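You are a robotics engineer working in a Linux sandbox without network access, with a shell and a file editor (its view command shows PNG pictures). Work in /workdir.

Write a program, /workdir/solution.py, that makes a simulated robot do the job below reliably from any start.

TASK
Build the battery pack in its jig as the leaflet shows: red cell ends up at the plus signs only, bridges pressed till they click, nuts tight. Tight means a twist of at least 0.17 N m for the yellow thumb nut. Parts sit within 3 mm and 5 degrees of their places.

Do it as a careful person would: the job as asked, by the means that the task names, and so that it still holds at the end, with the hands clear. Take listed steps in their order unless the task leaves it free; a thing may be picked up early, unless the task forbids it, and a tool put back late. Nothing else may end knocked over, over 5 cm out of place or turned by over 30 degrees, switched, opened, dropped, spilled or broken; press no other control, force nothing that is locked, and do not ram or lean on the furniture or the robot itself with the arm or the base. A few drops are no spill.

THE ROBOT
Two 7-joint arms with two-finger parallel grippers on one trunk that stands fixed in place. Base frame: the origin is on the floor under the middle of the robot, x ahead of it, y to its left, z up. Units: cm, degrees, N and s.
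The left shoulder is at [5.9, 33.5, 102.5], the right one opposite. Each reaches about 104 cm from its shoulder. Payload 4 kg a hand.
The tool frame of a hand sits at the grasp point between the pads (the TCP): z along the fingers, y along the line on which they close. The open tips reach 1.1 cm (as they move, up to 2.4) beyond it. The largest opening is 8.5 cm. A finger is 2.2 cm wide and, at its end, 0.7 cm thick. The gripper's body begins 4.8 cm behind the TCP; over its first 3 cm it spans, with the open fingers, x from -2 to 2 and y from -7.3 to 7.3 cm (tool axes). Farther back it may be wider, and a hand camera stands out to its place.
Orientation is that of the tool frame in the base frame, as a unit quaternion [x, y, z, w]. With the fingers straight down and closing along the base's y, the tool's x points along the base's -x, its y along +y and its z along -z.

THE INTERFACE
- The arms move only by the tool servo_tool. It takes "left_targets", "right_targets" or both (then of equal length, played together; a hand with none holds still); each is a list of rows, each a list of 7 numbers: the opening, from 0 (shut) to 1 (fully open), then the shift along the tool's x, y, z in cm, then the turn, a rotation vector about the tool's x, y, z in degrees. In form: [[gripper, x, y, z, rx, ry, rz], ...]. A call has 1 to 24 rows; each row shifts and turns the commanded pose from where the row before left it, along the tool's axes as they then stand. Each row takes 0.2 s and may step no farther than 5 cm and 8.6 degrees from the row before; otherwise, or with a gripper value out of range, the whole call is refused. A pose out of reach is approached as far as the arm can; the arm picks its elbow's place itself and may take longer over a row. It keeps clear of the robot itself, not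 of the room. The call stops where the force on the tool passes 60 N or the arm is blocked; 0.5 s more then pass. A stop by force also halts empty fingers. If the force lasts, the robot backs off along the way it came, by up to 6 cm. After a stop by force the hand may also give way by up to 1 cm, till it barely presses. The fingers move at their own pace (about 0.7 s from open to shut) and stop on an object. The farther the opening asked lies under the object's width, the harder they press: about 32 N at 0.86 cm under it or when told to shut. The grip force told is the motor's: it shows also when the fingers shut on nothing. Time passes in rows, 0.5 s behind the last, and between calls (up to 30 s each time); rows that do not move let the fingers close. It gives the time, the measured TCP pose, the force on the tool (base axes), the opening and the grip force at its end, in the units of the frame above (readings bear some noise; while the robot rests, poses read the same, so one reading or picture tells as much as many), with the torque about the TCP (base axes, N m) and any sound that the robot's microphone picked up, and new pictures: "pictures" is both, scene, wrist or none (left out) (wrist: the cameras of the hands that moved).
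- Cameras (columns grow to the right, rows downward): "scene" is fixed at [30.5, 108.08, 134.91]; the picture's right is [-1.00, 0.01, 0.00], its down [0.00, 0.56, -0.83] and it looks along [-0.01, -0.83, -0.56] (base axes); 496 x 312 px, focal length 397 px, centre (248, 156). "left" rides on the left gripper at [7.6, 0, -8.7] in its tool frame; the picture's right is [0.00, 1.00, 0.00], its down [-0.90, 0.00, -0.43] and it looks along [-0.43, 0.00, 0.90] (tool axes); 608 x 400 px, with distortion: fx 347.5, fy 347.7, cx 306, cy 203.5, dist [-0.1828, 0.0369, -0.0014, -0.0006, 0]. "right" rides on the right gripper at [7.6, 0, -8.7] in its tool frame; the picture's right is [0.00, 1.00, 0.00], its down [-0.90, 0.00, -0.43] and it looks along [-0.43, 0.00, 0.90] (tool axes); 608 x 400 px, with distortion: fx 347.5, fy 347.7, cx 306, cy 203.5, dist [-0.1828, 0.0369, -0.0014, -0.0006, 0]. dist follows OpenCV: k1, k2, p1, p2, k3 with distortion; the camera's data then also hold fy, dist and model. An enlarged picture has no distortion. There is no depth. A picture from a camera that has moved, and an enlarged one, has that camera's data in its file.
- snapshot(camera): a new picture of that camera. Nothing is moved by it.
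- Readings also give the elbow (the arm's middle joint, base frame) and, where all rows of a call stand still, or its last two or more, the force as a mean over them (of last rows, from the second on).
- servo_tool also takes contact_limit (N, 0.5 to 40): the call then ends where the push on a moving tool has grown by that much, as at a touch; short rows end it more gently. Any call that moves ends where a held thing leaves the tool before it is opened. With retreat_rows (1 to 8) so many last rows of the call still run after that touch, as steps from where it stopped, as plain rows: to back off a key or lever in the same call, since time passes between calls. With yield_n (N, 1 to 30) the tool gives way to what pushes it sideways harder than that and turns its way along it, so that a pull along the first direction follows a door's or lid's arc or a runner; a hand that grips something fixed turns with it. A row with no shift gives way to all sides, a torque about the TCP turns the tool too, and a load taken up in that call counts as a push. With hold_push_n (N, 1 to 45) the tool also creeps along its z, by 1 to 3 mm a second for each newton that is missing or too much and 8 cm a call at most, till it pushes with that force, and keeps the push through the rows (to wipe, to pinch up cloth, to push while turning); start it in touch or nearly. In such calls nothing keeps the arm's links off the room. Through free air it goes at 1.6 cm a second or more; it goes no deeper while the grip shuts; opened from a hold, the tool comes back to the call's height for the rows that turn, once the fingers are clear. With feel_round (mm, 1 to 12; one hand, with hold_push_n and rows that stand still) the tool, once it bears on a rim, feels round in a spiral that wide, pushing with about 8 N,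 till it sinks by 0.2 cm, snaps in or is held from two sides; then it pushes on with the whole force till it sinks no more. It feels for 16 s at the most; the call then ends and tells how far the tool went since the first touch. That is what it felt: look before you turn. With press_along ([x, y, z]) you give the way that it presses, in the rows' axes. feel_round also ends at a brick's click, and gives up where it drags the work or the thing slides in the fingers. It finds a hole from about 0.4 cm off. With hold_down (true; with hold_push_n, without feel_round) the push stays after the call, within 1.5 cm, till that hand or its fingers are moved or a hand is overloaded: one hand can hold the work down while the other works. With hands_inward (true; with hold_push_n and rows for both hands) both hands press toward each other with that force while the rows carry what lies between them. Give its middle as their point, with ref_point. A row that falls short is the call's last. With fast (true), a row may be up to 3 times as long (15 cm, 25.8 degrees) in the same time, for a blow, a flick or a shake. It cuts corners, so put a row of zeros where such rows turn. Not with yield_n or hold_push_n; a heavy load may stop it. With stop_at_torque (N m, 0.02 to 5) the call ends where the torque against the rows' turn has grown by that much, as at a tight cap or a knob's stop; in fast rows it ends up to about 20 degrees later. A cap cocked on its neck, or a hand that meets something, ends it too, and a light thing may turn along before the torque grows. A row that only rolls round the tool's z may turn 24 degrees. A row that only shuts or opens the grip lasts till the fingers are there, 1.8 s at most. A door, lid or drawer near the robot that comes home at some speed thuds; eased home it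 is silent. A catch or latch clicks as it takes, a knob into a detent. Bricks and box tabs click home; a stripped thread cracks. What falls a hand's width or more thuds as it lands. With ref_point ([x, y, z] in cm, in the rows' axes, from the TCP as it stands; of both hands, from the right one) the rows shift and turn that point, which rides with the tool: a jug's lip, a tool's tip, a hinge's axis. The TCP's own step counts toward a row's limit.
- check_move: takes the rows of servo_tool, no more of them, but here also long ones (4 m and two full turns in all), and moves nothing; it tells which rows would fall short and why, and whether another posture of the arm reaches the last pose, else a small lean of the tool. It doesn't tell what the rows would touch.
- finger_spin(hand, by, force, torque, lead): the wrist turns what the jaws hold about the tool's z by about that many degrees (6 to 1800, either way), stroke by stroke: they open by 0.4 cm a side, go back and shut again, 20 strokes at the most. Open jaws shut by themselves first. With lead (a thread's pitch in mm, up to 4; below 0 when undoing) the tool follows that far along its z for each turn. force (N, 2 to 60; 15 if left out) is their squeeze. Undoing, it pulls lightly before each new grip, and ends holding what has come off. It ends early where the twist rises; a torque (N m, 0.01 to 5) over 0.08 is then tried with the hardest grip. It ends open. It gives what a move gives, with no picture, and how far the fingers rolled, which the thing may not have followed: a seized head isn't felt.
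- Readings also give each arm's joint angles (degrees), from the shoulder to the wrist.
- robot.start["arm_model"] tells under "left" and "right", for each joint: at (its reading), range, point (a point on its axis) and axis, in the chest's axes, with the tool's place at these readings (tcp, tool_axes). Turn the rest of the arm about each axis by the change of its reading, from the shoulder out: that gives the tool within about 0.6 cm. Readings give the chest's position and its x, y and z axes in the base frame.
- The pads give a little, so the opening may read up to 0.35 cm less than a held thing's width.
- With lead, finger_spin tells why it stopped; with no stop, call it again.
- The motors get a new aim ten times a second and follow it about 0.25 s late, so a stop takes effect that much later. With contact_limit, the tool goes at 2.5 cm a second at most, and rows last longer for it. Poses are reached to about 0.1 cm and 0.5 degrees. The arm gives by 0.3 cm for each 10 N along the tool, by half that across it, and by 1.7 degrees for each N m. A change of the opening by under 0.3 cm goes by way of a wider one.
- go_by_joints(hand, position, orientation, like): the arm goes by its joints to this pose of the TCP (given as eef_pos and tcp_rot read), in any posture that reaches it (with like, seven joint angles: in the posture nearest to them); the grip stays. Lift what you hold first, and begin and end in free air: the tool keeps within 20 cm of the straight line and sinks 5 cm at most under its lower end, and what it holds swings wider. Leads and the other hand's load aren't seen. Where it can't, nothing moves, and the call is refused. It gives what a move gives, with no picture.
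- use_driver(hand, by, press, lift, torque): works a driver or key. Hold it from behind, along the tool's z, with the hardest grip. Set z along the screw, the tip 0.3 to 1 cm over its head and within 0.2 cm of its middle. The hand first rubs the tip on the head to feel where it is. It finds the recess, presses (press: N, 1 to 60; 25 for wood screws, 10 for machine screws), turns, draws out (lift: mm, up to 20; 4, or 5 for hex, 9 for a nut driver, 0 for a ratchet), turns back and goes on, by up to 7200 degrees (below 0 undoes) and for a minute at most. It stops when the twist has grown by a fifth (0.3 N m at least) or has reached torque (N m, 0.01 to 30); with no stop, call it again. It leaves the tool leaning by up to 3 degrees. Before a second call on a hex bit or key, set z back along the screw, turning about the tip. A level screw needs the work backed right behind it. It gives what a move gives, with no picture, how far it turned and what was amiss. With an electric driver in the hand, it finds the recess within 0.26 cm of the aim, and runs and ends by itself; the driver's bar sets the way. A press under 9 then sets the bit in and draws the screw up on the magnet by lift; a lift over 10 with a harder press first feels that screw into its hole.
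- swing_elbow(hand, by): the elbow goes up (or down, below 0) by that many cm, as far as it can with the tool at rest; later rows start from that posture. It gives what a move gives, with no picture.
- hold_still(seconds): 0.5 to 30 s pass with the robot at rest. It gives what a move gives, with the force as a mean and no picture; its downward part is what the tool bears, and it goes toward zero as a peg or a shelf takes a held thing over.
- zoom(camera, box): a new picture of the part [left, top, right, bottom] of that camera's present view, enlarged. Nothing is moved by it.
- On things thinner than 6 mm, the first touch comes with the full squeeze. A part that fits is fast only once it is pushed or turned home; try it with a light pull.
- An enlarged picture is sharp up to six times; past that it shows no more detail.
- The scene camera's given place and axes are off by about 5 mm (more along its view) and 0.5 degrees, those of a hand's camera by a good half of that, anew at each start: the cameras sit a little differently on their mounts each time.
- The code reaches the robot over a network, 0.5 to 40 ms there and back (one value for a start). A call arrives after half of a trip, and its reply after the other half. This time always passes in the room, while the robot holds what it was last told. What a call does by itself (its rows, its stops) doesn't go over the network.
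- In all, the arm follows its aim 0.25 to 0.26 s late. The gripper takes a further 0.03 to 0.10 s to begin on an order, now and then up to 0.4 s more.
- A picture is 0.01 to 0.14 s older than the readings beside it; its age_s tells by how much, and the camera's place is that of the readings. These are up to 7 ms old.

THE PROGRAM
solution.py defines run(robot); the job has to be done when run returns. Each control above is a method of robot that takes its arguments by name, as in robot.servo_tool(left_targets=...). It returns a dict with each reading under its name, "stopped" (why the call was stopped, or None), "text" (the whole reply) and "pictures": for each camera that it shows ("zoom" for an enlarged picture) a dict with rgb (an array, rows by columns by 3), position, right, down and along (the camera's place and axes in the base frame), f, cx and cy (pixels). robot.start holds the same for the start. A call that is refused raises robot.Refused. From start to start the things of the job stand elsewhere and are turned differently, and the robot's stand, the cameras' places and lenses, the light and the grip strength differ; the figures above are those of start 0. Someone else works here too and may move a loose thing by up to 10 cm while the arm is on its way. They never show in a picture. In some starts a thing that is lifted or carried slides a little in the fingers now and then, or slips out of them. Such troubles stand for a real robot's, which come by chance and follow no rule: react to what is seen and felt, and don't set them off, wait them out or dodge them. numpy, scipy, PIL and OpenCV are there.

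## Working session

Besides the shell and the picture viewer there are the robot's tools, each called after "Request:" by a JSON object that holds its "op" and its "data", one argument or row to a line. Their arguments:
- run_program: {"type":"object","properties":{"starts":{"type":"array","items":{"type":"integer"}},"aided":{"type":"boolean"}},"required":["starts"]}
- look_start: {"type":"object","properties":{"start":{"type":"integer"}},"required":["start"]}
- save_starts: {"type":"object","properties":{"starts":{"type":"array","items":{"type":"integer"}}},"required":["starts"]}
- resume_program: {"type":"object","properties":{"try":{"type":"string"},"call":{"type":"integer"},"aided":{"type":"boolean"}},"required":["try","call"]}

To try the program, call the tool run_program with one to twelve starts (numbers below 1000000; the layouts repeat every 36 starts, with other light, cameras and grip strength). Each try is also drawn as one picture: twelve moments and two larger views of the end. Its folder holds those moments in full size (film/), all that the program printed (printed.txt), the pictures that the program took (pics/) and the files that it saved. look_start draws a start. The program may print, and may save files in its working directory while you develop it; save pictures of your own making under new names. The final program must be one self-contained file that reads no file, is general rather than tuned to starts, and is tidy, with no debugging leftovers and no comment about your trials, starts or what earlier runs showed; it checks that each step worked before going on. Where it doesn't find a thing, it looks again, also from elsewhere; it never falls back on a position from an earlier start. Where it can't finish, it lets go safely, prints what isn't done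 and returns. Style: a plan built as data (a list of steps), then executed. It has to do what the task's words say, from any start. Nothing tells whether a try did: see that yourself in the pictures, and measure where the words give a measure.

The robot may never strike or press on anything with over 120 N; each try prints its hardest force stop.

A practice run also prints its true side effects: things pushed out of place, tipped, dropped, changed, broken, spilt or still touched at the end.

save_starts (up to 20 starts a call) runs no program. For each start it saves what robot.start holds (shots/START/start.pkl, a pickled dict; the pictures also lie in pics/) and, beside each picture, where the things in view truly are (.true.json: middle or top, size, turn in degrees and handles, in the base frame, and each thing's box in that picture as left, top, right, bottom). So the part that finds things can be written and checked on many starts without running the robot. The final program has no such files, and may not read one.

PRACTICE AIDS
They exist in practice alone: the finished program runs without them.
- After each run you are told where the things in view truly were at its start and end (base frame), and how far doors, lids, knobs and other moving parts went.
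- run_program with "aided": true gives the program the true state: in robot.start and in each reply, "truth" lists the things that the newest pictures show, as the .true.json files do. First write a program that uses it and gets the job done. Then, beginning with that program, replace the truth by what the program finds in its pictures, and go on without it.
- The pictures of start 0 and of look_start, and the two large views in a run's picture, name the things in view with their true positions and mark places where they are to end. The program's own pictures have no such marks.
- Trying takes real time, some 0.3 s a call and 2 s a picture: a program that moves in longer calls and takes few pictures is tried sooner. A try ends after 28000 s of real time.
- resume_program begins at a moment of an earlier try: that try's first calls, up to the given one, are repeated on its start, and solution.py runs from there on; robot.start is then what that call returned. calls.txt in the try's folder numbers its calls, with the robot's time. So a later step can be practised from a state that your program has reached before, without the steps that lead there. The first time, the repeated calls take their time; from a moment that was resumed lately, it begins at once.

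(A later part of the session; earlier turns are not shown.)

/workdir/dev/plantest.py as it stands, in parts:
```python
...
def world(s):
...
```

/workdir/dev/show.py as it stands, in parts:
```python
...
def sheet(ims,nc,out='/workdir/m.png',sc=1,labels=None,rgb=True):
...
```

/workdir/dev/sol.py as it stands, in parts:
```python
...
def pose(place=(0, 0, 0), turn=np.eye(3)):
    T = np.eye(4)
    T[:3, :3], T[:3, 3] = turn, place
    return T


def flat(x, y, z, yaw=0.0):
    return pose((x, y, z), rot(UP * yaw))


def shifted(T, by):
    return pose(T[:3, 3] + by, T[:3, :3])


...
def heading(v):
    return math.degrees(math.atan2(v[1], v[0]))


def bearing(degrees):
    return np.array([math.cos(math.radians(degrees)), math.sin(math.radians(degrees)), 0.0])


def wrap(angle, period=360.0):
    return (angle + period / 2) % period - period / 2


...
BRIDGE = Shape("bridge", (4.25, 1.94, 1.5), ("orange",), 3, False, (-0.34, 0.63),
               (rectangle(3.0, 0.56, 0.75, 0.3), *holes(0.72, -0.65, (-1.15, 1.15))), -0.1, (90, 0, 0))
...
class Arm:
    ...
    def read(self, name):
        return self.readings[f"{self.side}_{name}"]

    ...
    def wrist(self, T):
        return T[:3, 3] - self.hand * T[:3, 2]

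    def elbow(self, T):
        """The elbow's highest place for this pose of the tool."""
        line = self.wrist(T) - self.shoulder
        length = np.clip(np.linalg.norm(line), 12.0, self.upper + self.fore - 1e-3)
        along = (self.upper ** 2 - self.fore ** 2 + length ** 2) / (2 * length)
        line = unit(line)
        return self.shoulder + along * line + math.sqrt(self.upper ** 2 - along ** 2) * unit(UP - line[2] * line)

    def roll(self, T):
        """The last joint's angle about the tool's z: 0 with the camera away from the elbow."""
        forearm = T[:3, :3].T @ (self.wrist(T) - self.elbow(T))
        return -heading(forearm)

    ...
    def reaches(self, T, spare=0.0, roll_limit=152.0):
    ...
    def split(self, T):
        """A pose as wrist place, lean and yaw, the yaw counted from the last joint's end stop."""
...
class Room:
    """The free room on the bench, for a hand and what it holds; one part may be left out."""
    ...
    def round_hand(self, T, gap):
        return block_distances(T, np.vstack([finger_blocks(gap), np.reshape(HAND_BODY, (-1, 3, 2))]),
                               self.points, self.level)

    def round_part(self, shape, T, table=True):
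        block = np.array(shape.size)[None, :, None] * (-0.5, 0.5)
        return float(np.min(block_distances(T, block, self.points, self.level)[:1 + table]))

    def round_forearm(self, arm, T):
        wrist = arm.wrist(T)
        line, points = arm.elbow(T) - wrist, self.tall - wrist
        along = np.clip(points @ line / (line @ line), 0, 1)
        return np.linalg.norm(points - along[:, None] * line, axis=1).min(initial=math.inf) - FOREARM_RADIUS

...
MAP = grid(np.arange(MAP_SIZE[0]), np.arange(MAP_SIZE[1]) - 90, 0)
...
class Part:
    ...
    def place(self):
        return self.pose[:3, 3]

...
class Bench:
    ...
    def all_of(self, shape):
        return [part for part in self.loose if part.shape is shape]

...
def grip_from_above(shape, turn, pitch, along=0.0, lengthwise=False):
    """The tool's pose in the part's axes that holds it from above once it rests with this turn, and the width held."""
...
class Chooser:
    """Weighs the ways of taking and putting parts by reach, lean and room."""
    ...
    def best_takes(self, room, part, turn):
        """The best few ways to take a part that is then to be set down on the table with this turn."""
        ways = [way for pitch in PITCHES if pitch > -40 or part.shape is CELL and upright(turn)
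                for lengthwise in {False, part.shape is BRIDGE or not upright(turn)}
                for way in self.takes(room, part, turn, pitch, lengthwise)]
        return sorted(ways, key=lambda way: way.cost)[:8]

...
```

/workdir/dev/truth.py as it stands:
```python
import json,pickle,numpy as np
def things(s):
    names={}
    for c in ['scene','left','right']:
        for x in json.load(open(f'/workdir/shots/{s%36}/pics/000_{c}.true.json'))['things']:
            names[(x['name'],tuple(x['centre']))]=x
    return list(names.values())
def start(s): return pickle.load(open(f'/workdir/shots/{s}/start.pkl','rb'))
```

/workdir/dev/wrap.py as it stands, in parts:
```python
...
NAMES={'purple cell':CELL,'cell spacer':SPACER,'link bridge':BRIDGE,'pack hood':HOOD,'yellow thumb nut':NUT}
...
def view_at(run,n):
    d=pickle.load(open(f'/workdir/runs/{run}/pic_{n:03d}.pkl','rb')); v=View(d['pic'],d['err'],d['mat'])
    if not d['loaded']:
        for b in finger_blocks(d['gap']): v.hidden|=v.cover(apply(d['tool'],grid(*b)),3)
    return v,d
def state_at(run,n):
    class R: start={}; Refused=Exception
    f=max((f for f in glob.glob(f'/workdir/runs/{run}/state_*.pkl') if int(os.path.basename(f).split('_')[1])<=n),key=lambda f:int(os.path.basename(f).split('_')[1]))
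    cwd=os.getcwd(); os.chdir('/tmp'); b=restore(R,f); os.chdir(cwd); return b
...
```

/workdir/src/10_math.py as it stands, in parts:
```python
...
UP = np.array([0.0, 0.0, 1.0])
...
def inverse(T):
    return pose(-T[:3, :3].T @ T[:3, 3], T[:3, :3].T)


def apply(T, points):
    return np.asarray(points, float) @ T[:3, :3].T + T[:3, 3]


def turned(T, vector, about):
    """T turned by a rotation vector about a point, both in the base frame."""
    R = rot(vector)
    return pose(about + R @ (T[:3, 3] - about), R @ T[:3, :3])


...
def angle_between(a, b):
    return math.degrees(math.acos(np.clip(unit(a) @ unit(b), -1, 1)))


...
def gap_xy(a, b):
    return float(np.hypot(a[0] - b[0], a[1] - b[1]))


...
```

```bash
cd /workdir && cat dev/wrap.py; cat dev/movetest.py; cat dev/resumetest.py; cat dev/show.py
```

```text
"""dev wrapper: logs calls, dumps states for resume"""
import sys,time,pickle,os,glob,traceback; sys.path.insert(0,'/workdir/dev')
import sol
from sol import *
import truth as TR
np.set_printoptions(precision=2,suppress=True,linewidth=200)
NAMES={'purple cell':CELL,'cell spacer':SPACER,'link bridge':BRIDGE,'pack hood':HOOD,'yellow thumb nut':NUT}
SHAPES={s.name:s for s in (CELL,SPACER,BRIDGE,HOOD,NUT,RACK,BASE,JIG)}
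class Proxy:
    def __init__(s,robot,n=0):
        s.r=robot; s.start=robot.start; s.Refused=robot.Refused; s.n=n; s.t=0; s.truth=robot.start.get('truth'); s.f=open('log.txt','w'); s.npic=0; s.drop=None; s.gap={'left':0,'right':0}; s.t0=time.time()
    def log(s,*a):
        print(f'[{s.n} {s.t:.0f}s]',*a,file=s.f); s.f.flush()
    def __getattr__(s,name):
        f=getattr(s.r,name)
        def call(**k):
            who='>'.join(fr.name for fr in traceback.extract_stack()[:-1] if fr.filename.endswith('sol.py') and fr.name not in('follow','<lambda>','run','persist','fit','<genexpr>','slide','go','picture','screw_down'))
            fake=False
            if name=='servo_tool' and s.drop is not None and who.endswith('put>travel') and 'set_aside' not in who:
                key=[a for a in k if 'targets' in a][0]; rows=[list(x) for x in k[key]]; i=int(s.drop*len(rows)); s.drop=None; fake=True
                rows=rows[:min(i+3,22)]
                while len(rows)<i+3 and len(rows)<22: rows.append([0.0]*7)
                for x in rows[-3:]: x[0]=(s.gap[key[:-8]]+0.8)/8.5
                k[key]=rows+[[0.0]*7]; s.log('FAKE DROP at row',i)
            try: r=f(**k)
            except s.r.Refused as e:
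                s.log(who,name,'REFUSED',e); raise
            s.n+=1; s.t=r.get('t',s.t)
            for h in s.gap: s.gap[h]=r.get(h+'_finger_gap',s.gap[h])
            if fake: r=dict(r); r['stopped']='the held thing left the tool'; r['text']+='\nthe held thing left the tool; the commanded pose is now the measured one'
            if r.get('pictures'):
                s.npic+=len(r['pictures']); s.pic=next(iter(r['pictures'].values())); s.truth=r.get('truth',s.truth)
            side='left' if 'left_targets' in k or k.get('hand')=='left' else 'right'
            if name=='hold_still' and k['seconds']<1: pass
            elif name in('snapshot','zoom'): s.log(who,name,k['camera'],'pic',s.npic)
            else:
                extra=[l for l in r['text'].split('\n') if not l.startswith(('t:','left_','right_','chest','truth')) and 'joints allow' not in l]
                s.log(who,side[0],name[:6],len(k.get(side+'_targets',())),{a:b for a,b in k.items() if 'targets' not in a and a not in('hand','press_along','ref_point')} or '',r.get(side+'_eef_pos'),'F',r.get(side+'_ft_force'),'M',r.get(side+'_torque'),'g',r.get(side+'_finger_gap'),r.get(side+'_finger_force'),' | '.join(extra)[:260])
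            return r
        return call
class P(pickle.Pickler):
    def persistent_id(s,o):
        if isinstance(o,Proxy): return 'robot'
        if isinstance(o,Shape): return o.name
class U(pickle.Unpickler):
    def persistent_load(s,i): return s.robot if i=='robot' else SHAPES[i]
def dump(b,tag):
    for a in b.arms: a.readings={k:v for k,v in a.readings.items() if k not in('pictures','truth')}
    P(open(f'state_{b.robot.n}_{tag}.pkl','wb')).dump(b)
def restore(robot,path):
    u=U(open(path,'rb')); u.robot=Proxy(robot,int(os.path.basename(path).split('_')[1])); return u.load()
def true_near(px,shape,place):
    c=[t for t in px.truth or [] if NAMES.get(t['name']) is shape]
    return min(c,key=lambda t:np.linalg.norm(np.array(t['centre'])-place),default=None)
def layout(robot):
    L=robot.start['left_eef_pos']
    return min(range(36),key=lambda s:np.linalg.norm(np.array(TR.start(s)['left_eef_pos'])-L))
_fit_edges=sol.fit_edges
def fit_edges_logged(views,shape,guess,spread,*a,**k):
    W,edges=_fit_edges(views,shape,guess,spread,*a,**k); fr=sys._getframe(1); who=fr.f_code.co_name
    if who=='shows_seated': fr.f_locals['self'].robot.log('   SEATED %.2f'%edges,(W-guess)[:3,3])
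    if who=='check_grip':
        arm=fr.f_locals['arm']; px=arm.robot
        N=arm.tool@arm.load.pose; t=true_near(px,arm.load.shape,W[:3,3]); F=pad_frame(arm.tool)[:3,:3]
        tr=None if t is None else (np.array(t['centre'])-N[:3,3])@F
        px.log('   LOAD','full' if spread[0] else 'slid',shape.name,'pitch %.0f'%angle_between(arm.tool[:3,2],-UP),'fit',(W-N)[:3,3]@F,'turn %.1f'%(rotvec(W[:3,:3]@N[:3,:3].T)@F)[1],'e %.2f'%edges,'true',tr,t and t['tilt'])
    return W,edges
sol.fit_edges=fit_edges_logged
def brief(px,shape=None): return [(t['name'][-4:],t['centre'],t['yaw'],t['tilt']) for t in px.truth or [] if t['name'] in NAMES and (shape is None or NAMES[t['name']] is shape)]
_recover=Builder.recover
def recover(self,trouble):
    px=self.robot
    if trouble: px.log('TROUBLE',trouble); dump(self,'trouble')
    _recover(self,trouble)
    if isinstance(trouble,Dropped): px.log('AFTER DROP',trouble.shape.name,trouble.place,brief(px,trouble.shape),'lacks',self.bench.lacks(trouble.shape))
Builder.recover=recover
_persist=sol.persist
def persist(f,action,*a):
    px=f.robot; i=PLAN.index(a[0]) if a else action.__name__
    dump(f,f'step{i}'); ok=_persist(f,action,*a)
    px.log('DONE' if ok else 'FAILED',i,'real',round(time.time()-px.t0),[np.array(x.read('joint angles')).round().astype(int).tolist() for x in f.arms])
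    if i=='prepare' and ok: px.log('prep',f.bench.base[:3,3],round(heading(f.bench.base[:3,0]),2),[x.camera_error for x in f.arms],{s.name:len(f.bench.all_of(s)) for s in SHAPES.values()})
    return ok
sol.persist=persist
_pic=Looker.picture
def picture(self,arm):
    v=_pic(self,arm); px=self.robot
    pickle.dump(dict(pic=px.pic,err=arm.camera_error,mat=v.mat,tool=arm.tool,gap=arm.gap,loaded=bool(arm.load),truth=px.truth,side=arm.side),open(f'pic_{px.n:03d}.pkl','wb'))
    return v
Looker.picture=picture
def dev_run(robot):
    sol.print=lambda *a: (px.log('PRINT',*a), print(str(a[0])[:70]) if not a[0].startswith('Trouble') else None)
    px=Proxy(robot); sol.run(px)
def dev_resume(robot,path,first):
    f=restore(robot,path); px=f.robot
    sol.print=lambda *a: (px.log('PRINT',*a), print(str(a[0])[:70]))
    return f
def view_at(run,n):
    d=pickle.load(open(f'/workdir/runs/{run}/pic_{n:03d}.pkl','rb')); v=View(d['pic'],d['err'],d['mat'])
    if not d['loaded']:
        for b in finger_blocks(d['gap']): v.hidden|=v.cover(apply(d['tool'],grid(*b)),3)
    return v,d
def state_at(run,n):
    class R: start={}; Refused=Exception
    f=max((f for f in glob.glob(f'/workdir/runs/{run}/state_*.pkl') if int(os.path.basename(f).split('_')[1])<=n),key=lambda f:int(os.path.basename(f).split('_')[1]))
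    cwd=os.getcwd(); os.chdir('/tmp'); b=restore(R,f); os.chdir(cwd); return b
def overlay(v,parts):
    im=v.rgb.copy(); im[v.hidden]=im[v.hidden]//2+np.array([0,0,60],np.uint8)
    for p in parts:
        pts,_=visible_edges(p.shape,apply(inverse(p.pose),v.eye))
        for q in v.project(apply(p.pose,pts)): cv2.circle(im,tuple(np.rint(q).astype(int)),1,(0,255,0),-1)
    return im
"""random shifts of the targeted part: does the planner find a way?"""
import sys; sys.path.insert(0,'/workdir/dev')
from plantest import *
rng=np.random.default_rng(int(sys.argv[1])); n=bad=0; t00=time.time()
while time.time()-t00<float(sys.argv[2]):
    s=int(rng.integers(36)); i=int(rng.choice([0,1,2,6,6,7,8,9,10,10,11,12]))
    b,arms=world(s); c=Chooser(b,arms); out=[]; t0=time.time()
    def pick(st):
        seat=st.seat(b.base); ps=[p for p in b.all_of(st.shape) if p.pose[2,2]*seat.pose[2,2]>0]
        return min(ps,key=lambda p:min(gap_xy(p.place,a.shoulder) for a in arms)) if ps else None
    try:
      for st in PLAN[:i]:
        p=pick(st); b.loose.remove(p); p.pose=st.seat(b.base).pose; b.fitted.append(p)
    except ValueError: continue
    st=PLAN[i]; seat=st.seat(b.base); p=pick(st)
    if p is None: continue
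    for _ in range(60):
        T=shifted(turned(p.pose,UP*rng.uniform(-20,20),p.place),bearing(rng.uniform(0,360))*rng.uniform(3,10))
        rm=Room(b,p).round_part(st.shape,T,table=False)
        if 1.0<rm<2.6: break
    else: continue
    p.pose=T; xy=T[:2,3].round(); ok=False
    for leg in range(6):
        t=c.transfer([p],seat)
        if not t: out.append('**NONE '); break
        P=c.put(Room(b,t.part),t,t.seat)[1]
        t.part.pose=P; t.arm.aim=P@t.grip
        out.append(f"{t.part.shape.name[0]}{t.arm.side[0].upper()}{round(angle_between(t.take[:3,2],-UP))}{'' if t.seat is seat else '>'}{'len' if t.width>4.1 else ''}{'!' if c.tight else ''}"+(f'({t.cost:.0f})' if t.cost>9 else ''))
        if t.seat is seat: ok=True; break
    n+=1; bad+=not ok
    if not ok or any(o[0]!=st.shape.name[0] or '!' in o for o in out):
        near=min([q for q in b.loose+b.fitted+[b.jig()] if q is not p],key=Part(p.shape,T).gap_to)
        print(s,i,st.shape.name,xy,'room %.1f'%rm,near.shape.name,round(time.time()-t0),'s',' '.join(out),flush=True)
print(bad,'of',n)
import sys; sys.path.insert(0,'/workdir/dev')
from wrap import *
def go(robot,path,i,shape=None,more=None):
    f=dev_resume(robot,path,i); px=f.robot
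    sol.print=lambda *a: px.log('PRINT',*a)
    for a in f.arms: a.note(robot.start)
    low=min(f.arms,key=lambda a:a.aim[2,3])
    f.recover(Dropped(shape,low.aim[:3,3]) if shape else FellShort(f.way.arm,f.way.arm.aim,'test'))
    ok=sol.persist(f,PLAN[i].action,PLAN[i]); print(ok)
    if more: print(sol.persist(f,PLAN[more].action,PLAN[more]))
    sol.persist(f,Fitter.withdraw)
import cv2,numpy as np
def sheet(ims,nc,out='/workdir/m.png',sc=1,labels=None,rgb=True):
    h=max(i.shape[0] for i in ims);w=max(i.shape[1] for i in ims);res=[]
    for k,i in enumerate(ims):
        if i.ndim==2: i=np.dstack([i]*3)
        a=np.zeros((h,w,3),np.uint8);a[:i.shape[0],:i.shape[1]]=i[:,:,::-1] if rgb else i
        a=cv2.resize(a,None,fx=sc,fy=sc,interpolation=cv2.INTER_AREA if sc<1 else cv2.INTER_CUBIC)
        if labels: cv2.putText(a,str(labels[k]),(3,12),0,0.45,(0,255,255),1)
        res.append(a)
    while len(res)%nc: res.append(np.zeros_like(res[0]))
    cv2.imwrite(out,np.vstack([np.hstack(res[i:i+nc]) for i in range(0,len(res),nc)]))
```

```bash
cd /workdir && cat > /tmp/a.py <<'E'
import sys; sys.path.insert(0,'/workdir/dev')
from wrap import *
from show import sheet
ims=[];lab=[]
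for run,ns in (('034_start157',(260,263,273,280)),('034_start169',(247,250,256))):
    b=state_at(run,ns[0])
    for n in ns:
        v,d=view_at(run,n); ims.append(v.rgb); lab.append(f'{run} {n}')
    for n in (ns[0],ns[-1]+1):
        b=state_at(run,n); print(run,n,[(p.shape.name,p.place,round(heading(p.pose[:3,0]))) for p in b.bench.loose],'leaflet',b.bench.leaflet[:3,3],heading(b.bench.leaflet[:3,0]),[a.shoulder for a in b.arms], b.bench.base[:3,3])
sheet(ims,3,labels=lab)
E
python3 /tmp/a.py
```

```text
034_start157 260 [('rack', array([63.33, 17.25, 75.19]), 45), ('hood', array([49.2 ,  0.09, 75.09]), 42), ('bridge', array([87.62,  0.12, 74.94]), 80), ('nut', array([ 49.45, -16.37,  74.89]), 0), ('nut', array([ 50.24, -23.13,  74.89]), 0)] leaflet [ 68.87 -17.45  74.2 ] -138.08333333333337 [array([  6.  , -32.98, 102.46]), array([  6.02,  33.02, 102.46])] [61.51 -2.85 74.19]
034_start157 281 [('rack', array([63.33, 17.25, 75.19]), 45), ('hood', array([49.2 ,  0.09, 75.09]), 42), ('nut', array([ 49.45, -16.37,  74.89]), 0), ('nut', array([ 50.24, -23.13,  74.89]), 0), ('bridge', array([93.84, -7.58, 74.94]), 64)] leaflet [ 68.87 -17.45  74.2 ] -138.08333333333337 [array([  6.  , -32.98, 102.46]), array([  6.02,  33.02, 102.46])] [61.51 -2.85 74.19]
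034_start169 247 [('rack', array([70.36, 24.34, 75.21]), 45), ('hood', array([52.69,  2.49, 75.11]), 46), ('bridge', array([94.05,  5.44, 74.96]), 137), ('nut', array([69.96, -5.9 , 74.91]), 0), ('nut', array([ 60.24, -14.73,  74.91]), 0)] leaflet [ 75.88 -11.14  74.2 ] -137.14285714285714 [array([  6. , -33. , 102.5]), array([  6.02,  33.  , 102.5 ])] [68.58  4.25 74.21]
034_start169 257 [('rack', array([70.36, 24.34, 75.21]), 45), ('hood', array([52.69,  2.49, 75.11]), 46), ('nut', array([69.96, -5.9 , 74.91]), 0), ('nut', array([ 60.24, -14.73,  74.91]), 0), ('bridge', array([99.77,  0.7 , 74.96]), 140)] leaflet [ 75.88 -11.14  74.2 ] -137.14285714285714 [array([  6. , -33. , 102.5]), array([  6.02,  33.  , 102.5 ])] [68.58  4.25 74.21]
```

View /workdir/m.png

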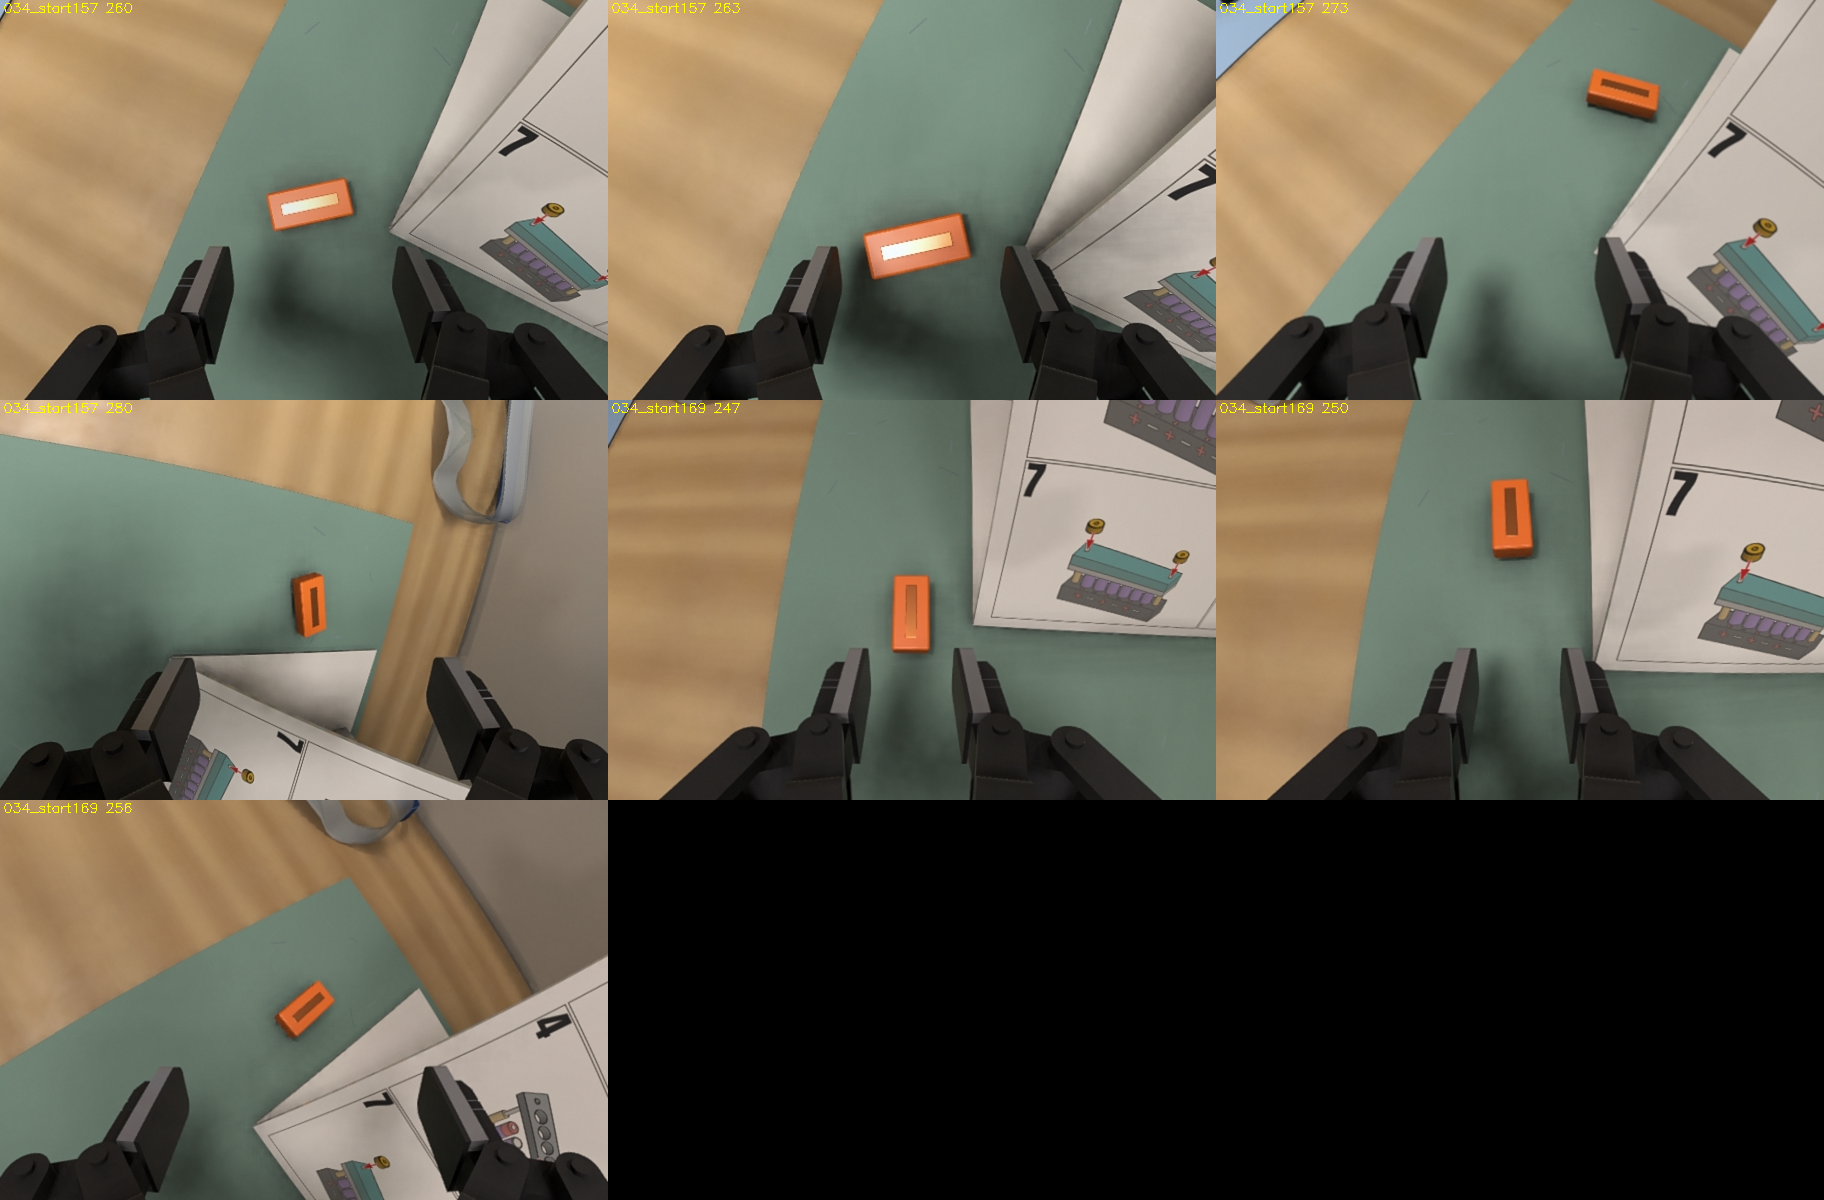

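```bash
cd /workdir && cat > /tmp/a.py <<'E'
import sys; sys.path.insert(0,'/workdir/dev')
from wrap import *
for run,n in (('034_start157',281),('034_start169',257)):
    f=state_at(run,n); b=f.bench; p=b.all_of(BRIDGE)[0]; room=Room(b,p); c=f.chooser
    print(run,p.place,heading(p.pose[:3,0]), 'in leaflet frame',apply(inverse(b.leaflet),p.place))
    for arm in f.arms[1:]:
      print(arm.side,'radial',heading(p.place-arm.shoulder),gap_xy(p.place,arm.shoulder),arm.span,arm.upper,arm.fore,arm.hand)
      for lw in (False,True):
        for pitch in (45,52,57,61,65,69):
          for skew in (0,12,-12,21,-21,33,-33):
            for spin in BRIDGE.spins:
                grip,width=grip_from_above(BRIDGE,np.eye(3),pitch,0,lw)
                T=turned(p.pose,UP*skew,p.place)@spin@grip
                gap=width+0.6+3*abs(math.sin(math.radians(skew)))
                d=np.linalg.norm(arm.wrist(T)-arm.shoulder)
                if d>74.5: continue
                things,table=room.round_hand(T,gap)
                bend=angle_between(arm.wrist(T)-arm.elbow(T),T[:3,2])
                print(lw,pitch,skew,'d %.1f bend %.0f roll %.0f'%(d,bend,arm.roll(T)),'things %.1f@%d'%(things.min(),things.argmin()),'table %.1f@%d'%(table[4:].min(),4+table[4:].argmin()),'fore %.1f'%room.round_forearm(arm,T),arm.reaches(T))
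E
python3 /tmp/a.py; cat src/10_math.py | head -130
```

```text
034_start157 [93.84 -7.58 74.94] 64.0545973480513 in leaflet frame [-25.18   9.34   0.74]
left radial -24.81001016126127 96.75085346207631 72.91993858120887 42.07550131165817 31.44443726955069 30.950003231017735
True 45 0 d 74.1 bend 42 roll 2 things -1.8@8 table 2.6@4 fore 16.1 False
True 52 0 d 71.7 bend 18 roll 5 things -1.4@8 table 2.1@4 fore 16.9 True
True 52 12 d 72.3 bend 24 roll -36 things -1.3@10 table 2.2@4 fore 14.7 True
True 52 -12 d 72.6 bend 27 roll 40 things -1.6@8 table 2.2@4 fore 18.2 True
True 52 21 d 73.7 bend 40 roll -43 things -1.4@10 table 2.3@4 fore 12.5 False
True 52 -21 d 74.2 bend 42 roll 47 things -1.0@8 table 2.3@4 fore 18.9 False
True 57 0 d 70.4 bend 6 roll 13 things -1.6@8 table 1.8@4 fore 17.4 False
True 57 12 d 71.0 bend 16 roll -61 things -1.5@10 table 1.9@4 fore 14.9 True
True 57 -12 d 71.3 bend 19 roll 64 things -1.7@8 table 1.9@4 fore 18.9 True
True 57 21 d 72.5 bend 29 roll -65 things -1.5@10 table 2.0@4 fore 12.5 True
True 57 -21 d 73.0 bend 33 roll 63 things -0.9@8 table 2.0@4 fore 19.6 False
True 61 0 d 69.5 bend 3 roll 148 things -1.4@8 table 1.6@4 fore 17.9 False
True 61 12 d 70.2 bend 13 roll -94 things -1.3@10 table 1.6@4 fore 15.2 True
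True 61 -12 d 70.5 bend 16 roll 91 things -1.5@8 table 1.6@4 fore 19.5 True
True 61 21 d 71.8 bend 25 roll -83 things -1.4@9 table 1.7@4 fore 12.6 True
True 61 -21 d 72.3 bend 29 roll 80 things -0.8@8 table 1.7@4 fore 20.2 True
True 65 0 d 68.8 bend 10 roll 172 things -1.7@8 table 0.9@12 fore 18.5 False
True 65 12 d 69.6 bend 16 roll -123 things -1.6@10 table 0.9@12 fore 15.6 True
True 65 -12 d 69.9 bend 18 roll 116 things -1.6@8 table 0.9@12 fore 20.1 True
True 65 21 d 71.2 bend 25 roll -101 things -1.5@10 table 0.9@12 fore 12.8 True
True 65 -21 d 71.8 bend 28 roll 96 things -0.9@8 table 0.9@12 fore 20.8 True
True 69 0 d 68.4 bend 17 roll 175 things -2.3@15 table 0.1@12 fore 19.1 False
True 69 12 d 69.2 bend 20 roll -140 things -1.4@10 table 0.1@12 fore 16.1 True
True 69 -12 d 69.5 bend 21 roll 133 things -1.3@8 table 0.1@12 fore 20.8 True
True 69 21 d 70.9 bend 27 roll -115 things -1.5@11 table 0.1@12 fore 13.2 True
True 69 -21 d 71.5 bend 29 roll 110 things -0.9@8 table 0.1@12 fore 21.5 True
034_start169 [99.77  0.7  74.96] 139.83786691965582 in leaflet frame [-25.57   7.57   0.76]
left radial -19.00689116237838 99.16166032329961 72.91304891591963 42.072828838843016 31.440220077076617 30.950008077543714
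False 52 12 d 74.4 bend 35 roll 22 things -0.9@8 table 2.5@4 fore 19.4 False
False 52 21 d 73.9 bend 33 roll 0 things -1.5@8 table 2.5@4 fore 17.9 False
False 57 12 d 73.0 bend 22 roll 35 things -0.9@8 table 2.2@4 fore 20.2 False
False 57 21 d 72.5 bend 15 roll 1 things -1.8@8 table 2.2@4 fore 18.5 True
False 57 33 d 73.3 bend 26 roll -39 things -1.7@8 table 2.2@4 fore 15.5 False
False 61 0 d 74.2 bend 34 roll 59 things -0.3@6 table 1.9@4 fore 22.2 False
False 61 12 d 72.1 bend 14 roll 59 things -1.1@8 table 1.9@4 fore 20.8 True
False 61 21 d 71.6 bend 6 roll 2 things -1.6@8 table 1.9@4 fore 19.1 False
False 61 33 d 72.5 bend 18 roll -62 things -1.7@8 table 2.0@4 fore 15.8 True
False 65 0 d 73.7 bend 32 roll 67 things -0.3@6 table 1.4@12 fore 22.9 False
False 65 12 d 71.5 bend 12 roll 97 things -1.1@8 table 1.4@12 fore 21.5 True
False 65 21 d 71.0 bend 3 roll 176 things -1.6@8 table 1.4@12 fore 19.7 False
False 65 33 d 71.8 bend 15 roll -91 things -1.5@8 table 1.4@12 fore 16.3 True
False 69 0 d 73.3 bend 29 roll 86 things -0.3@6 table 0.6@12 fore 23.7 False
False 69 12 d 71.0 bend 14 roll 127 things -1.1@8 table 0.6@12 fore 22.2 True
False 69 21 d 70.5 bend 10 roll 179 things -3.0@15 table 0.6@12 fore 20.4 False
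False 69 33 d 71.4 bend 17 roll -117 things -1.7@8 table 0.6@12 fore 16.8 True

# ---------------------------------------------------------------- poses

UP = np.array([0.0, 0.0, 1.0])
FINGERS_DOWN = np.diag([-1.0, 1.0, -1.0])


class Trouble(Exception):
    """A step did not go as planned; it may be tried again."""


class Dropped(Trouble):
    """A part has fallen near some place."""

    def __init__(self, shape, place, how="slipped out of the fingers"):
        super().__init__(f"the {shape.name} {how}")
        self.shape, self.place = shape, place


class FellShort(Trouble):
    """An arm did not get to where it was sent."""

    def __init__(self, arm, goal, why):
        super().__init__(f"the {arm.side} hand fell short: {why}")
        self.arm, self.goal = arm, goal


def unit(v):
    v = np.asarray(v, float)
    return v / np.maximum(np.linalg.norm(v, axis=-1, keepdims=True), 1e-9)


def rot(vector):
    """The matrix of a rotation vector in degrees."""
    return cv2.Rodrigues(np.radians(np.asarray(vector, float)))[0]


def rotvec(matrix):
    return Rotation.from_matrix(matrix).as_rotvec(degrees=True)


def pose(place=(0, 0, 0), turn=np.eye(3)):
    T = np.eye(4)
    T[:3, :3], T[:3, 3] = turn, place
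    return T


def flat(x, y, z, yaw=0.0):
    return pose((x, y, z), rot(UP * yaw))


def shifted(T, by):
    return pose(T[:3, 3] + by, T[:3, :3])


def inverse(T):
    return pose(-T[:3, :3].T @ T[:3, 3], T[:3, :3].T)


def apply(T, points):
    return np.asarray(points, float) @ T[:3, :3].T + T[:3, 3]


def turned(T, vector, about):
    """T turned by a rotation vector about a point, both in the base frame."""
    R = rot(vector)
    return pose(about + R @ (T[:3, 3] - about), R @ T[:3, :3])


def heading(v):
    return math.degrees(math.atan2(v[1], v[0]))


def bearing(degrees):
    return np.array([math.cos(math.radians(degrees)), math.sin(math.radians(degrees)), 0.0])


def wrap(angle, period=360.0):
    return (angle + period / 2) % period - period / 2


def angle_between(a, b):
    return math.degrees(math.acos(np.clip(unit(a) @ unit(b), -1, 1)))


def turn_between(A, B):
    return math.degrees(math.acos(np.clip((np.sum(A[:3, :3] * B[:3, :3]) - 1) / 2, -1, 1)))


def between(A, B, share):
    vector = rotvec(B[:3, :3] @ A[:3, :3].T)
    return pose(A[:3, 3] + (B - A)[:3, 3] * share, rot(vector * share) @ A[:3, :3])


def line(A, B, step, turn=4.0):
    """Poses from A to B, without A, at most a step and a turn apart."""
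    count = max(math.ceil(np.linalg.norm((B - A)[:3, 3]) / step), math.ceil(turn_between(A, B) / turn), 1)
    return [between(A, B, (i + 1) / count) for i in range(count)]


def swing(a, b):
    """The shortest rotation vector that takes direction a to direction b."""
    return unit(np.cross(a, b)) * angle_between(a, b)


def gap_xy(a, b):
    return float(np.hypot(a[0] - b[0], a[1] - b[1]))


def upright(T):
    """Whether its z points up or down rather than sideways."""
    return abs(T[2, 2]) > 0.7


def squared(T):
    """T, turned by the least that makes one of its axes stand plumb."""
    axis = T[:3, np.abs(T[2, :3]).argmax()]
    return turned(T, swing(axis * np.sign(axis[2]), UP), T[:3, 3])


def tool_turn(yaw, pitch=0.0):
    """Fingers down, the camera opposite to yaw; a pitch above 0 lifts the camera's side."""
    return rot(UP * yaw) @ FINGERS_DOWN @ rot((0, pitch, 0))
```

```bash
cd /workdir && for r in runs/017_* runs/018_* runs/034_*; do python3 - $r <<'E'
import sys,re
r=sys.argv[1]; step=-1; out=[]
try: L=open(r+'/log.txt').read().split('\n')
except: sys.exit()
for l in L:
    m=re.search(r'(DONE|FAILED) (\d+)',l)
    if m: step=int(m.group(2))
    if 'approach>hunt' in l or 'approach>stock>hunt' in l or 'fingers missed' in l:
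        if step+1 not in out: out.append(step+1)
print(r[5:],out,end='; ')
E
done; echo; cat dev/plantest.py; cat dev/truth.py
```

```text
017_start0 []; 017_start1 []; 017_start11 []; 017_start2 []; 017_start20 []; 017_start3 []; 017_start4 []; 017_start7 []; 018_start40 []; 018_start41 []; 018_start42 []; 018_start44 []; 018_start45 []; 018_start46 []; 018_start49 []; 018_start50 []; 018_start51 []; 018_start52 []; 018_start61 []; 018_start67 []; 034_start144 []; 034_start147 []; 034_start148 []; 034_start149 []; 034_start152 []; 034_start157 [9]; 034_start169 [9]; 034_start172 [7]; 034_start175 []; 034_start176 []; 034_start177 []; 034_start179 []; 
import sys; sys.path.insert(0,'/workdir/dev')
from tlib import *
import truth
class R: pass
def world(s):
    r=R(); r.start=truth.start(s); arms=[Arm(r,x) for x in('left','right')]
    for a in arms: a.aim=a.park
    T=truth.things(s); bt=[t for t in T if t['name']=='pack base'][0]
    b=Bench(flat(*bt['centre'][:2],74.2,bt['yaw']))
    b.loose=[Part(RACK,b.base@flat(-15.5,-13,1),10)]+[Part(NAMES[t['name']],tpose(t),10) for t in T if t['name'] in NAMES]
    lf=[t for t in T if t['name']=='leaflet']
    b.leaflet=flat(*lf[0]['centre'][:2],74.2,lf[0]['yaw'])@flat(0,-9.65,0) if lf else b.base@flat(4,19,0)
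    loc=apply(inverse(b.base),MAP); b.mat_seen=(np.abs(loc[:,0])<24)&(np.abs(loc[:,1])<24)
    return b,arms
if __name__=='__main__':
  for s in map(int,sys.argv[1:]):
    b,arms=world(s); c=Chooser(b,arms); out=[]; t0=time.time()
    for st in PLAN:
        seat=st.seat(b.base)
        for leg in range(3):
            parts=[p for p in b.all_of(st.shape) if p.pose[2,2]*seat.pose[2,2]>0]
            if not parts: out.append('?'); break
            t=c.transfer(parts,seat)
            if not t: out.append('**NONE '+st.shape.name+str([p.place[:2] for p in parts])); break
            P=c.put(Room(b,t.part),t,t.seat)[1]
            t.part.pose=P; t.arm.aim=P@t.grip
            lean=round(angle_between(t.take[:3,2],-UP))
            out.append(f"{st.shape.name[0]}{t.arm.side[0].upper()}{lean or ''}{'' if t.seat is seat else '>'}{'len' if t.width>4.1 else ''}{'!' if c.tight else ''}"+(f'({t.cost:.0f})' if t.cost>9 else ''))
            if t.seat is seat: b.loose.remove(t.part); b.fitted.append(t.part); break
    print(s,round(time.time()-t0),' '.join(out),flush=True)
import json,pickle,numpy as np
def things(s):
    names={}
    for c in ['scene','left','right']:
        for x in json.load(open(f'/workdir/shots/{s%36}/pics/000_{c}.true.json'))['things']:
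            names[(x['name'],tuple(x['centre']))]=x
    return list(names.values())
def start(s): return pickle.load(open(f'/workdir/shots/{s}/start.pkl','rb'))
```

```bash
cd /workdir && cat > /tmp/a.py <<'E'
import sys; sys.path.insert(0,'/workdir/dev')
from wrap import *
import truth
for s in (144,147,148,149,152,157,169,172,175,176,177,179):
    f=state_at(f'034_start{s}',900); b=f.bench
    loc=apply(inverse(b.base),MAP[b.mat_seen])
    L=inverse(b.base)@b.leaflet
    print(s,b.base[:2,3],round(heading(b.base[:3,0])),np.percentile(loc[:,0],[0.3,99.7]),np.percentile(loc[:,1],[0.3,99.7]),'leaflet',L[:2,3],round(heading(L[:3,0])))
for s in range(36):
    T=truth.things(s); bt=[t for t in T if t['name']=='pack base'][0]; B=flat(*bt['centre'][:2],74.2,bt['yaw'])
    print(s,np.round(bt['centre'][:2]),round(bt['yaw']),[(t['name'][-3:],*apply(inverse(B),t['centre'])[:2].round().astype(int).tolist(),round(min(gap_xy(t['centre'],(6,y)) for y in(33,-33)))) for t in T if t['name'] in NAMES and min(gap_xy(t['centre'],(6,y)) for y in(33,-33))>75])
E
python3 /tmp/a.py
```

```text
144 [45.49 31.52] -90 [-26.48 112.53] [-23.52  40.4 ] leaflet [ 1.13 19.28] -10
147 [61.48 -2.8 ] -135 [-26.41  26.66] [-22.84  35.84] leaflet [-2.64 19.59] 4
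148 [65.04 -6.32] -135 [-26.41  26.69] [-22.9   35.79] leaflet [ 4.96 15.93] -2
149 [65.06 -6.44] -135 [-26.47  26.62] [-23.    36.16] leaflet [-1.2  15.35] 4
152 [68.56 -9.9 ] -135 [-26.41  48.14] [-22.95  36.45] leaflet [ 3.82 17.84] -5
157 [61.51 -2.85] -135 [-26.42  26.63] [-22.89  36.5 ] leaflet [ 5.11 15.53] -3
169 [68.58  4.25] -135 [-60.25  26.77] [-22.88  36.5 ] leaflet [ 5.7  16.05] -2
172 [61.53 -2.86] -135 [-26.4   26.64] [-22.9   36.49] leaflet [ 6.05 12.49] 6
175 [65.06  0.74] -135 [-27.02  26.73] [-23.56  35.68] leaflet [ 3.1  17.54] -7
176 [65.05  0.72] -135 [-40.13  26.72] [-22.88  35.81] leaflet [ 3.32 18.65] 4
177 [61.53 -2.87] -135 [-26.41  26.63] [-22.92  35.78] leaflet [ 2.04 19.6 ] 13
179 [61.47 -2.8 ] -135 [-26.4   26.64] [-23.52  35.88] leaflet [-4.25 18.31] -4
0 [46. 32.] -90 []
1 [65. -6.] -135 [('dge', -21, 2, 80), ('dge', -31, 6, 88)]
2 [ 50. -14.] -90 []
3 [62. -3.] -135 [('dge', -30, -2, 77), ('dge', -10, 11, 76)]
4 [65. -6.] -135 [('dge', -33, 2, 86), ('dge', -28, -5, 77), ('dge', -13, 10, 80)]
5 [65. -6.] -135 [('dge', -24, -1, 79), ('dge', -9, 9, 77), ('dge', -28, 17, 97)]
6 [58. -6.] -135 [('dge', -16, 7, 76), ('dge', -22, 16, 85)]
7 [60. -4.] -90 []
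8 [ 69. -10.] -135 [('dge', -20, 5, 86), ('dge', -15, 0, 80), ('dge', -27, 15, 98)]
9 [46. 32.] -90 []
10 [46. 32.] -90 []
11 [50. -4.] -90 []
12 [62. -3.] -135 [('dge', -26, 6, 81)]
13 [62. -3.] -135 [('dge', -10, 8, 75), ('dge', -20, 4, 76), ('dge', -21, 16, 88)]
14 [ 58. -13.] -135 []
15 [ 50. -14.] -90 []
16 [62. -3.] -135 [('dge', -16, 9, 79), ('dge', -30, -1, 77)]
17 [62. -3.] -135 [('dge', -23, 2, 76)]
18 [65.  1.] -135 [('dge', -29, 4, 84)]
19 [62. -3.] -135 [('dge', -26, 1, 77), ('dge', -18, 13, 84)]
20 [62. -3.] -135 [('dge', -20, 9, 81)]
21 [65.  1.] -135 [('ell', -26, -1, 78), ('dge', -22, 3, 79)]
22 [62. -3.] -135 [('dge', -15, 6, 76), ('dge', -31, 5, 83)]
23 [62. -3.] -135 [('dge', -28, 0, 77), ('dge', -25, 9, 83)]
24 [62. -3.] -135 [('dge', -16, 9, 79), ('dge', -27, 8, 83)]
25 [69.  4.] -135 [('dge', -32, 3, 88), ('dge', -19, 17, 92)]
26 [50. -4.] -90 []
27 [50. -4.] -90 []
28 [62. -3.] -135 [('dge', -21, 13, 85)]
29 [ 62. -10.] -135 [('dge', -28, 0, 79), ('dge', -30, 9, 88)]
30 [62. -3.] -135 [('dge', -18, 10, 81)]
31 [65.  1.] -135 [('ell', -37, -4, 83), ('dge', -21, 2, 78)]
32 [65.  1.] -135 [('dge', -16, 2, 76), ('dge', -15, 11, 83)]
33 [62. -3.] -135 [('dge', -19, 9, 80), ('dge', -28, 9, 85)]
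34 [58. -6.] -135 []
35 [62. -3.] -135 [('dge', -26, 7, 82)]
```

```bash
cd /workdir && cat > dev/fartest.py <<'E'
"""far parts moved at random: which can't be got at?"""
import sys; sys.path.insert(0,'/workdir/dev')
from plantest import *
def cases(seed,n):
    rng=np.random.default_rng(seed); k=0
    while k<n:
        s=int(rng.choice([1,4,5,6,8,13,19,25,28,29,33,5,8,25])); b,arms=world(s)
        b.leaflet=b.base@flat(rng.uniform(-4,6),rng.uniform(13,19),0,rng.uniform(-7,7))
        for st in PLAN[:9]:
            seat=st.seat(b.base); ps=[p for p in b.all_of(st.shape) if p.pose[2,2]*seat.pose[2,2]>0]
            if not ps or st.shape is BRIDGE and len(ps)==1: continue
            p=min(ps,key=lambda p:min(gap_xy(p.place,a.shoulder) for a in arms)); b.loose.remove(p); p.pose=seat.pose; b.fitted.append(p)
        if not b.all_of(BRIDGE): continue
        p=b.all_of(BRIDGE)[0]
        if Room(b,p).round_part(BRIDGE,p.pose,table=False)<2.5: continue
        T=shifted(turned(p.pose,UP*rng.uniform(0,180),p.place),bearing(rng.uniform(0,360))*rng.uniform(5,10))
        L=apply(inverse(b.leaflet),T[:3,3])
        if Room(b,p).round_part(BRIDGE,T,table=False)<2 or abs(L[0])<21 and L[1]>0: continue
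        if min(np.linalg.norm(T[:3,3]-a.shoulder) for a in arms)>104: continue
        p.pose=T; k+=1
        yield s,b,arms,p
if __name__=='__main__':
    bad=[]
    for s,b,arms,p in cases(1,int(sys.argv[1])):
        c=Chooser(b,arms); c.tight=True
        if not c.best_takes(Room(b,p),p,np.eye(3)):
            a=min(arms,key=lambda a:gap_xy(p.place,a.shoulder)); a=arms[0]
            print(s,p.place[:2].round(1),'r %.1f'%gap_xy(p.place,a.shoulder),'skew %.0f'%wrap(heading(p.pose[:3,0])-heading(p.place-a.shoulder),180),'leaf',apply(inverse(b.leaflet),p.place)[:2].round(1),flush=True); bad.append((s,b,p))
    print(len(bad))
E
time python3 dev/fartest.py 200
```

```text
8 [101.5 -10.2] r 104.8 skew -63 leaf [-27.9   6.9]
6 [88.2 -9.9] r 92.7 skew 81 leaf [-24.   11.3]
25 [98.8  3.6] r 97.4 skew -54 leaf [-26.3   5.1]
8 [98.9 -9.5] r 102.1 skew -4 leaf [-26.9   8. ]
8 [101.3  -9.9] r 104.5 skew -65 leaf [-26.6   3.8]
8 [102.2  -5.1] r 103.4 skew -13 leaf [-24.9   5.6]
5 [95.2 -4.2] r 96.7 skew -61 leaf [-23.4   7.5]
8 [98.4 -6.4] r 100.4 skew -51 leaf [-26.4  -0.3]
8 [100.3  -7.3] r 102.5 skew -30 leaf [-27.9   1.2]
5 [92.9 -5.1] r 94.9 skew 24 leaf [-23.5   4.9]
5 [100.1  -5.2] r 101.5 skew 45 leaf [-26.5   9.1]
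5 [101.2  -2.6] r 101.7 skew 3 leaf [-31.1   4.2]
5 [101.5  -4.7] r 102.6 skew -66 leaf [-27.5  11.3]
5 [93.9 -7.1] r 96.6 skew 61 leaf [-22.5   6.3]
5 [100.   -4.8] r 101.4 skew 60 leaf [-22.9   7.7]
13 [94.4 -3.8] r 95.8 skew 32 leaf [-27.2  11.8]
5 [97.  -6.4] r 99.2 skew -29 leaf [-26.2   4.7]
8 [102.1  -5.1] r 103.4 skew -21 leaf [-31.8   6.2]
8 [102.6  -8.3] r 105.1 skew 42 leaf [-26.    9.9]
19
real	0m35.427s
user	0m34.956s
sys	0m0.421s
```

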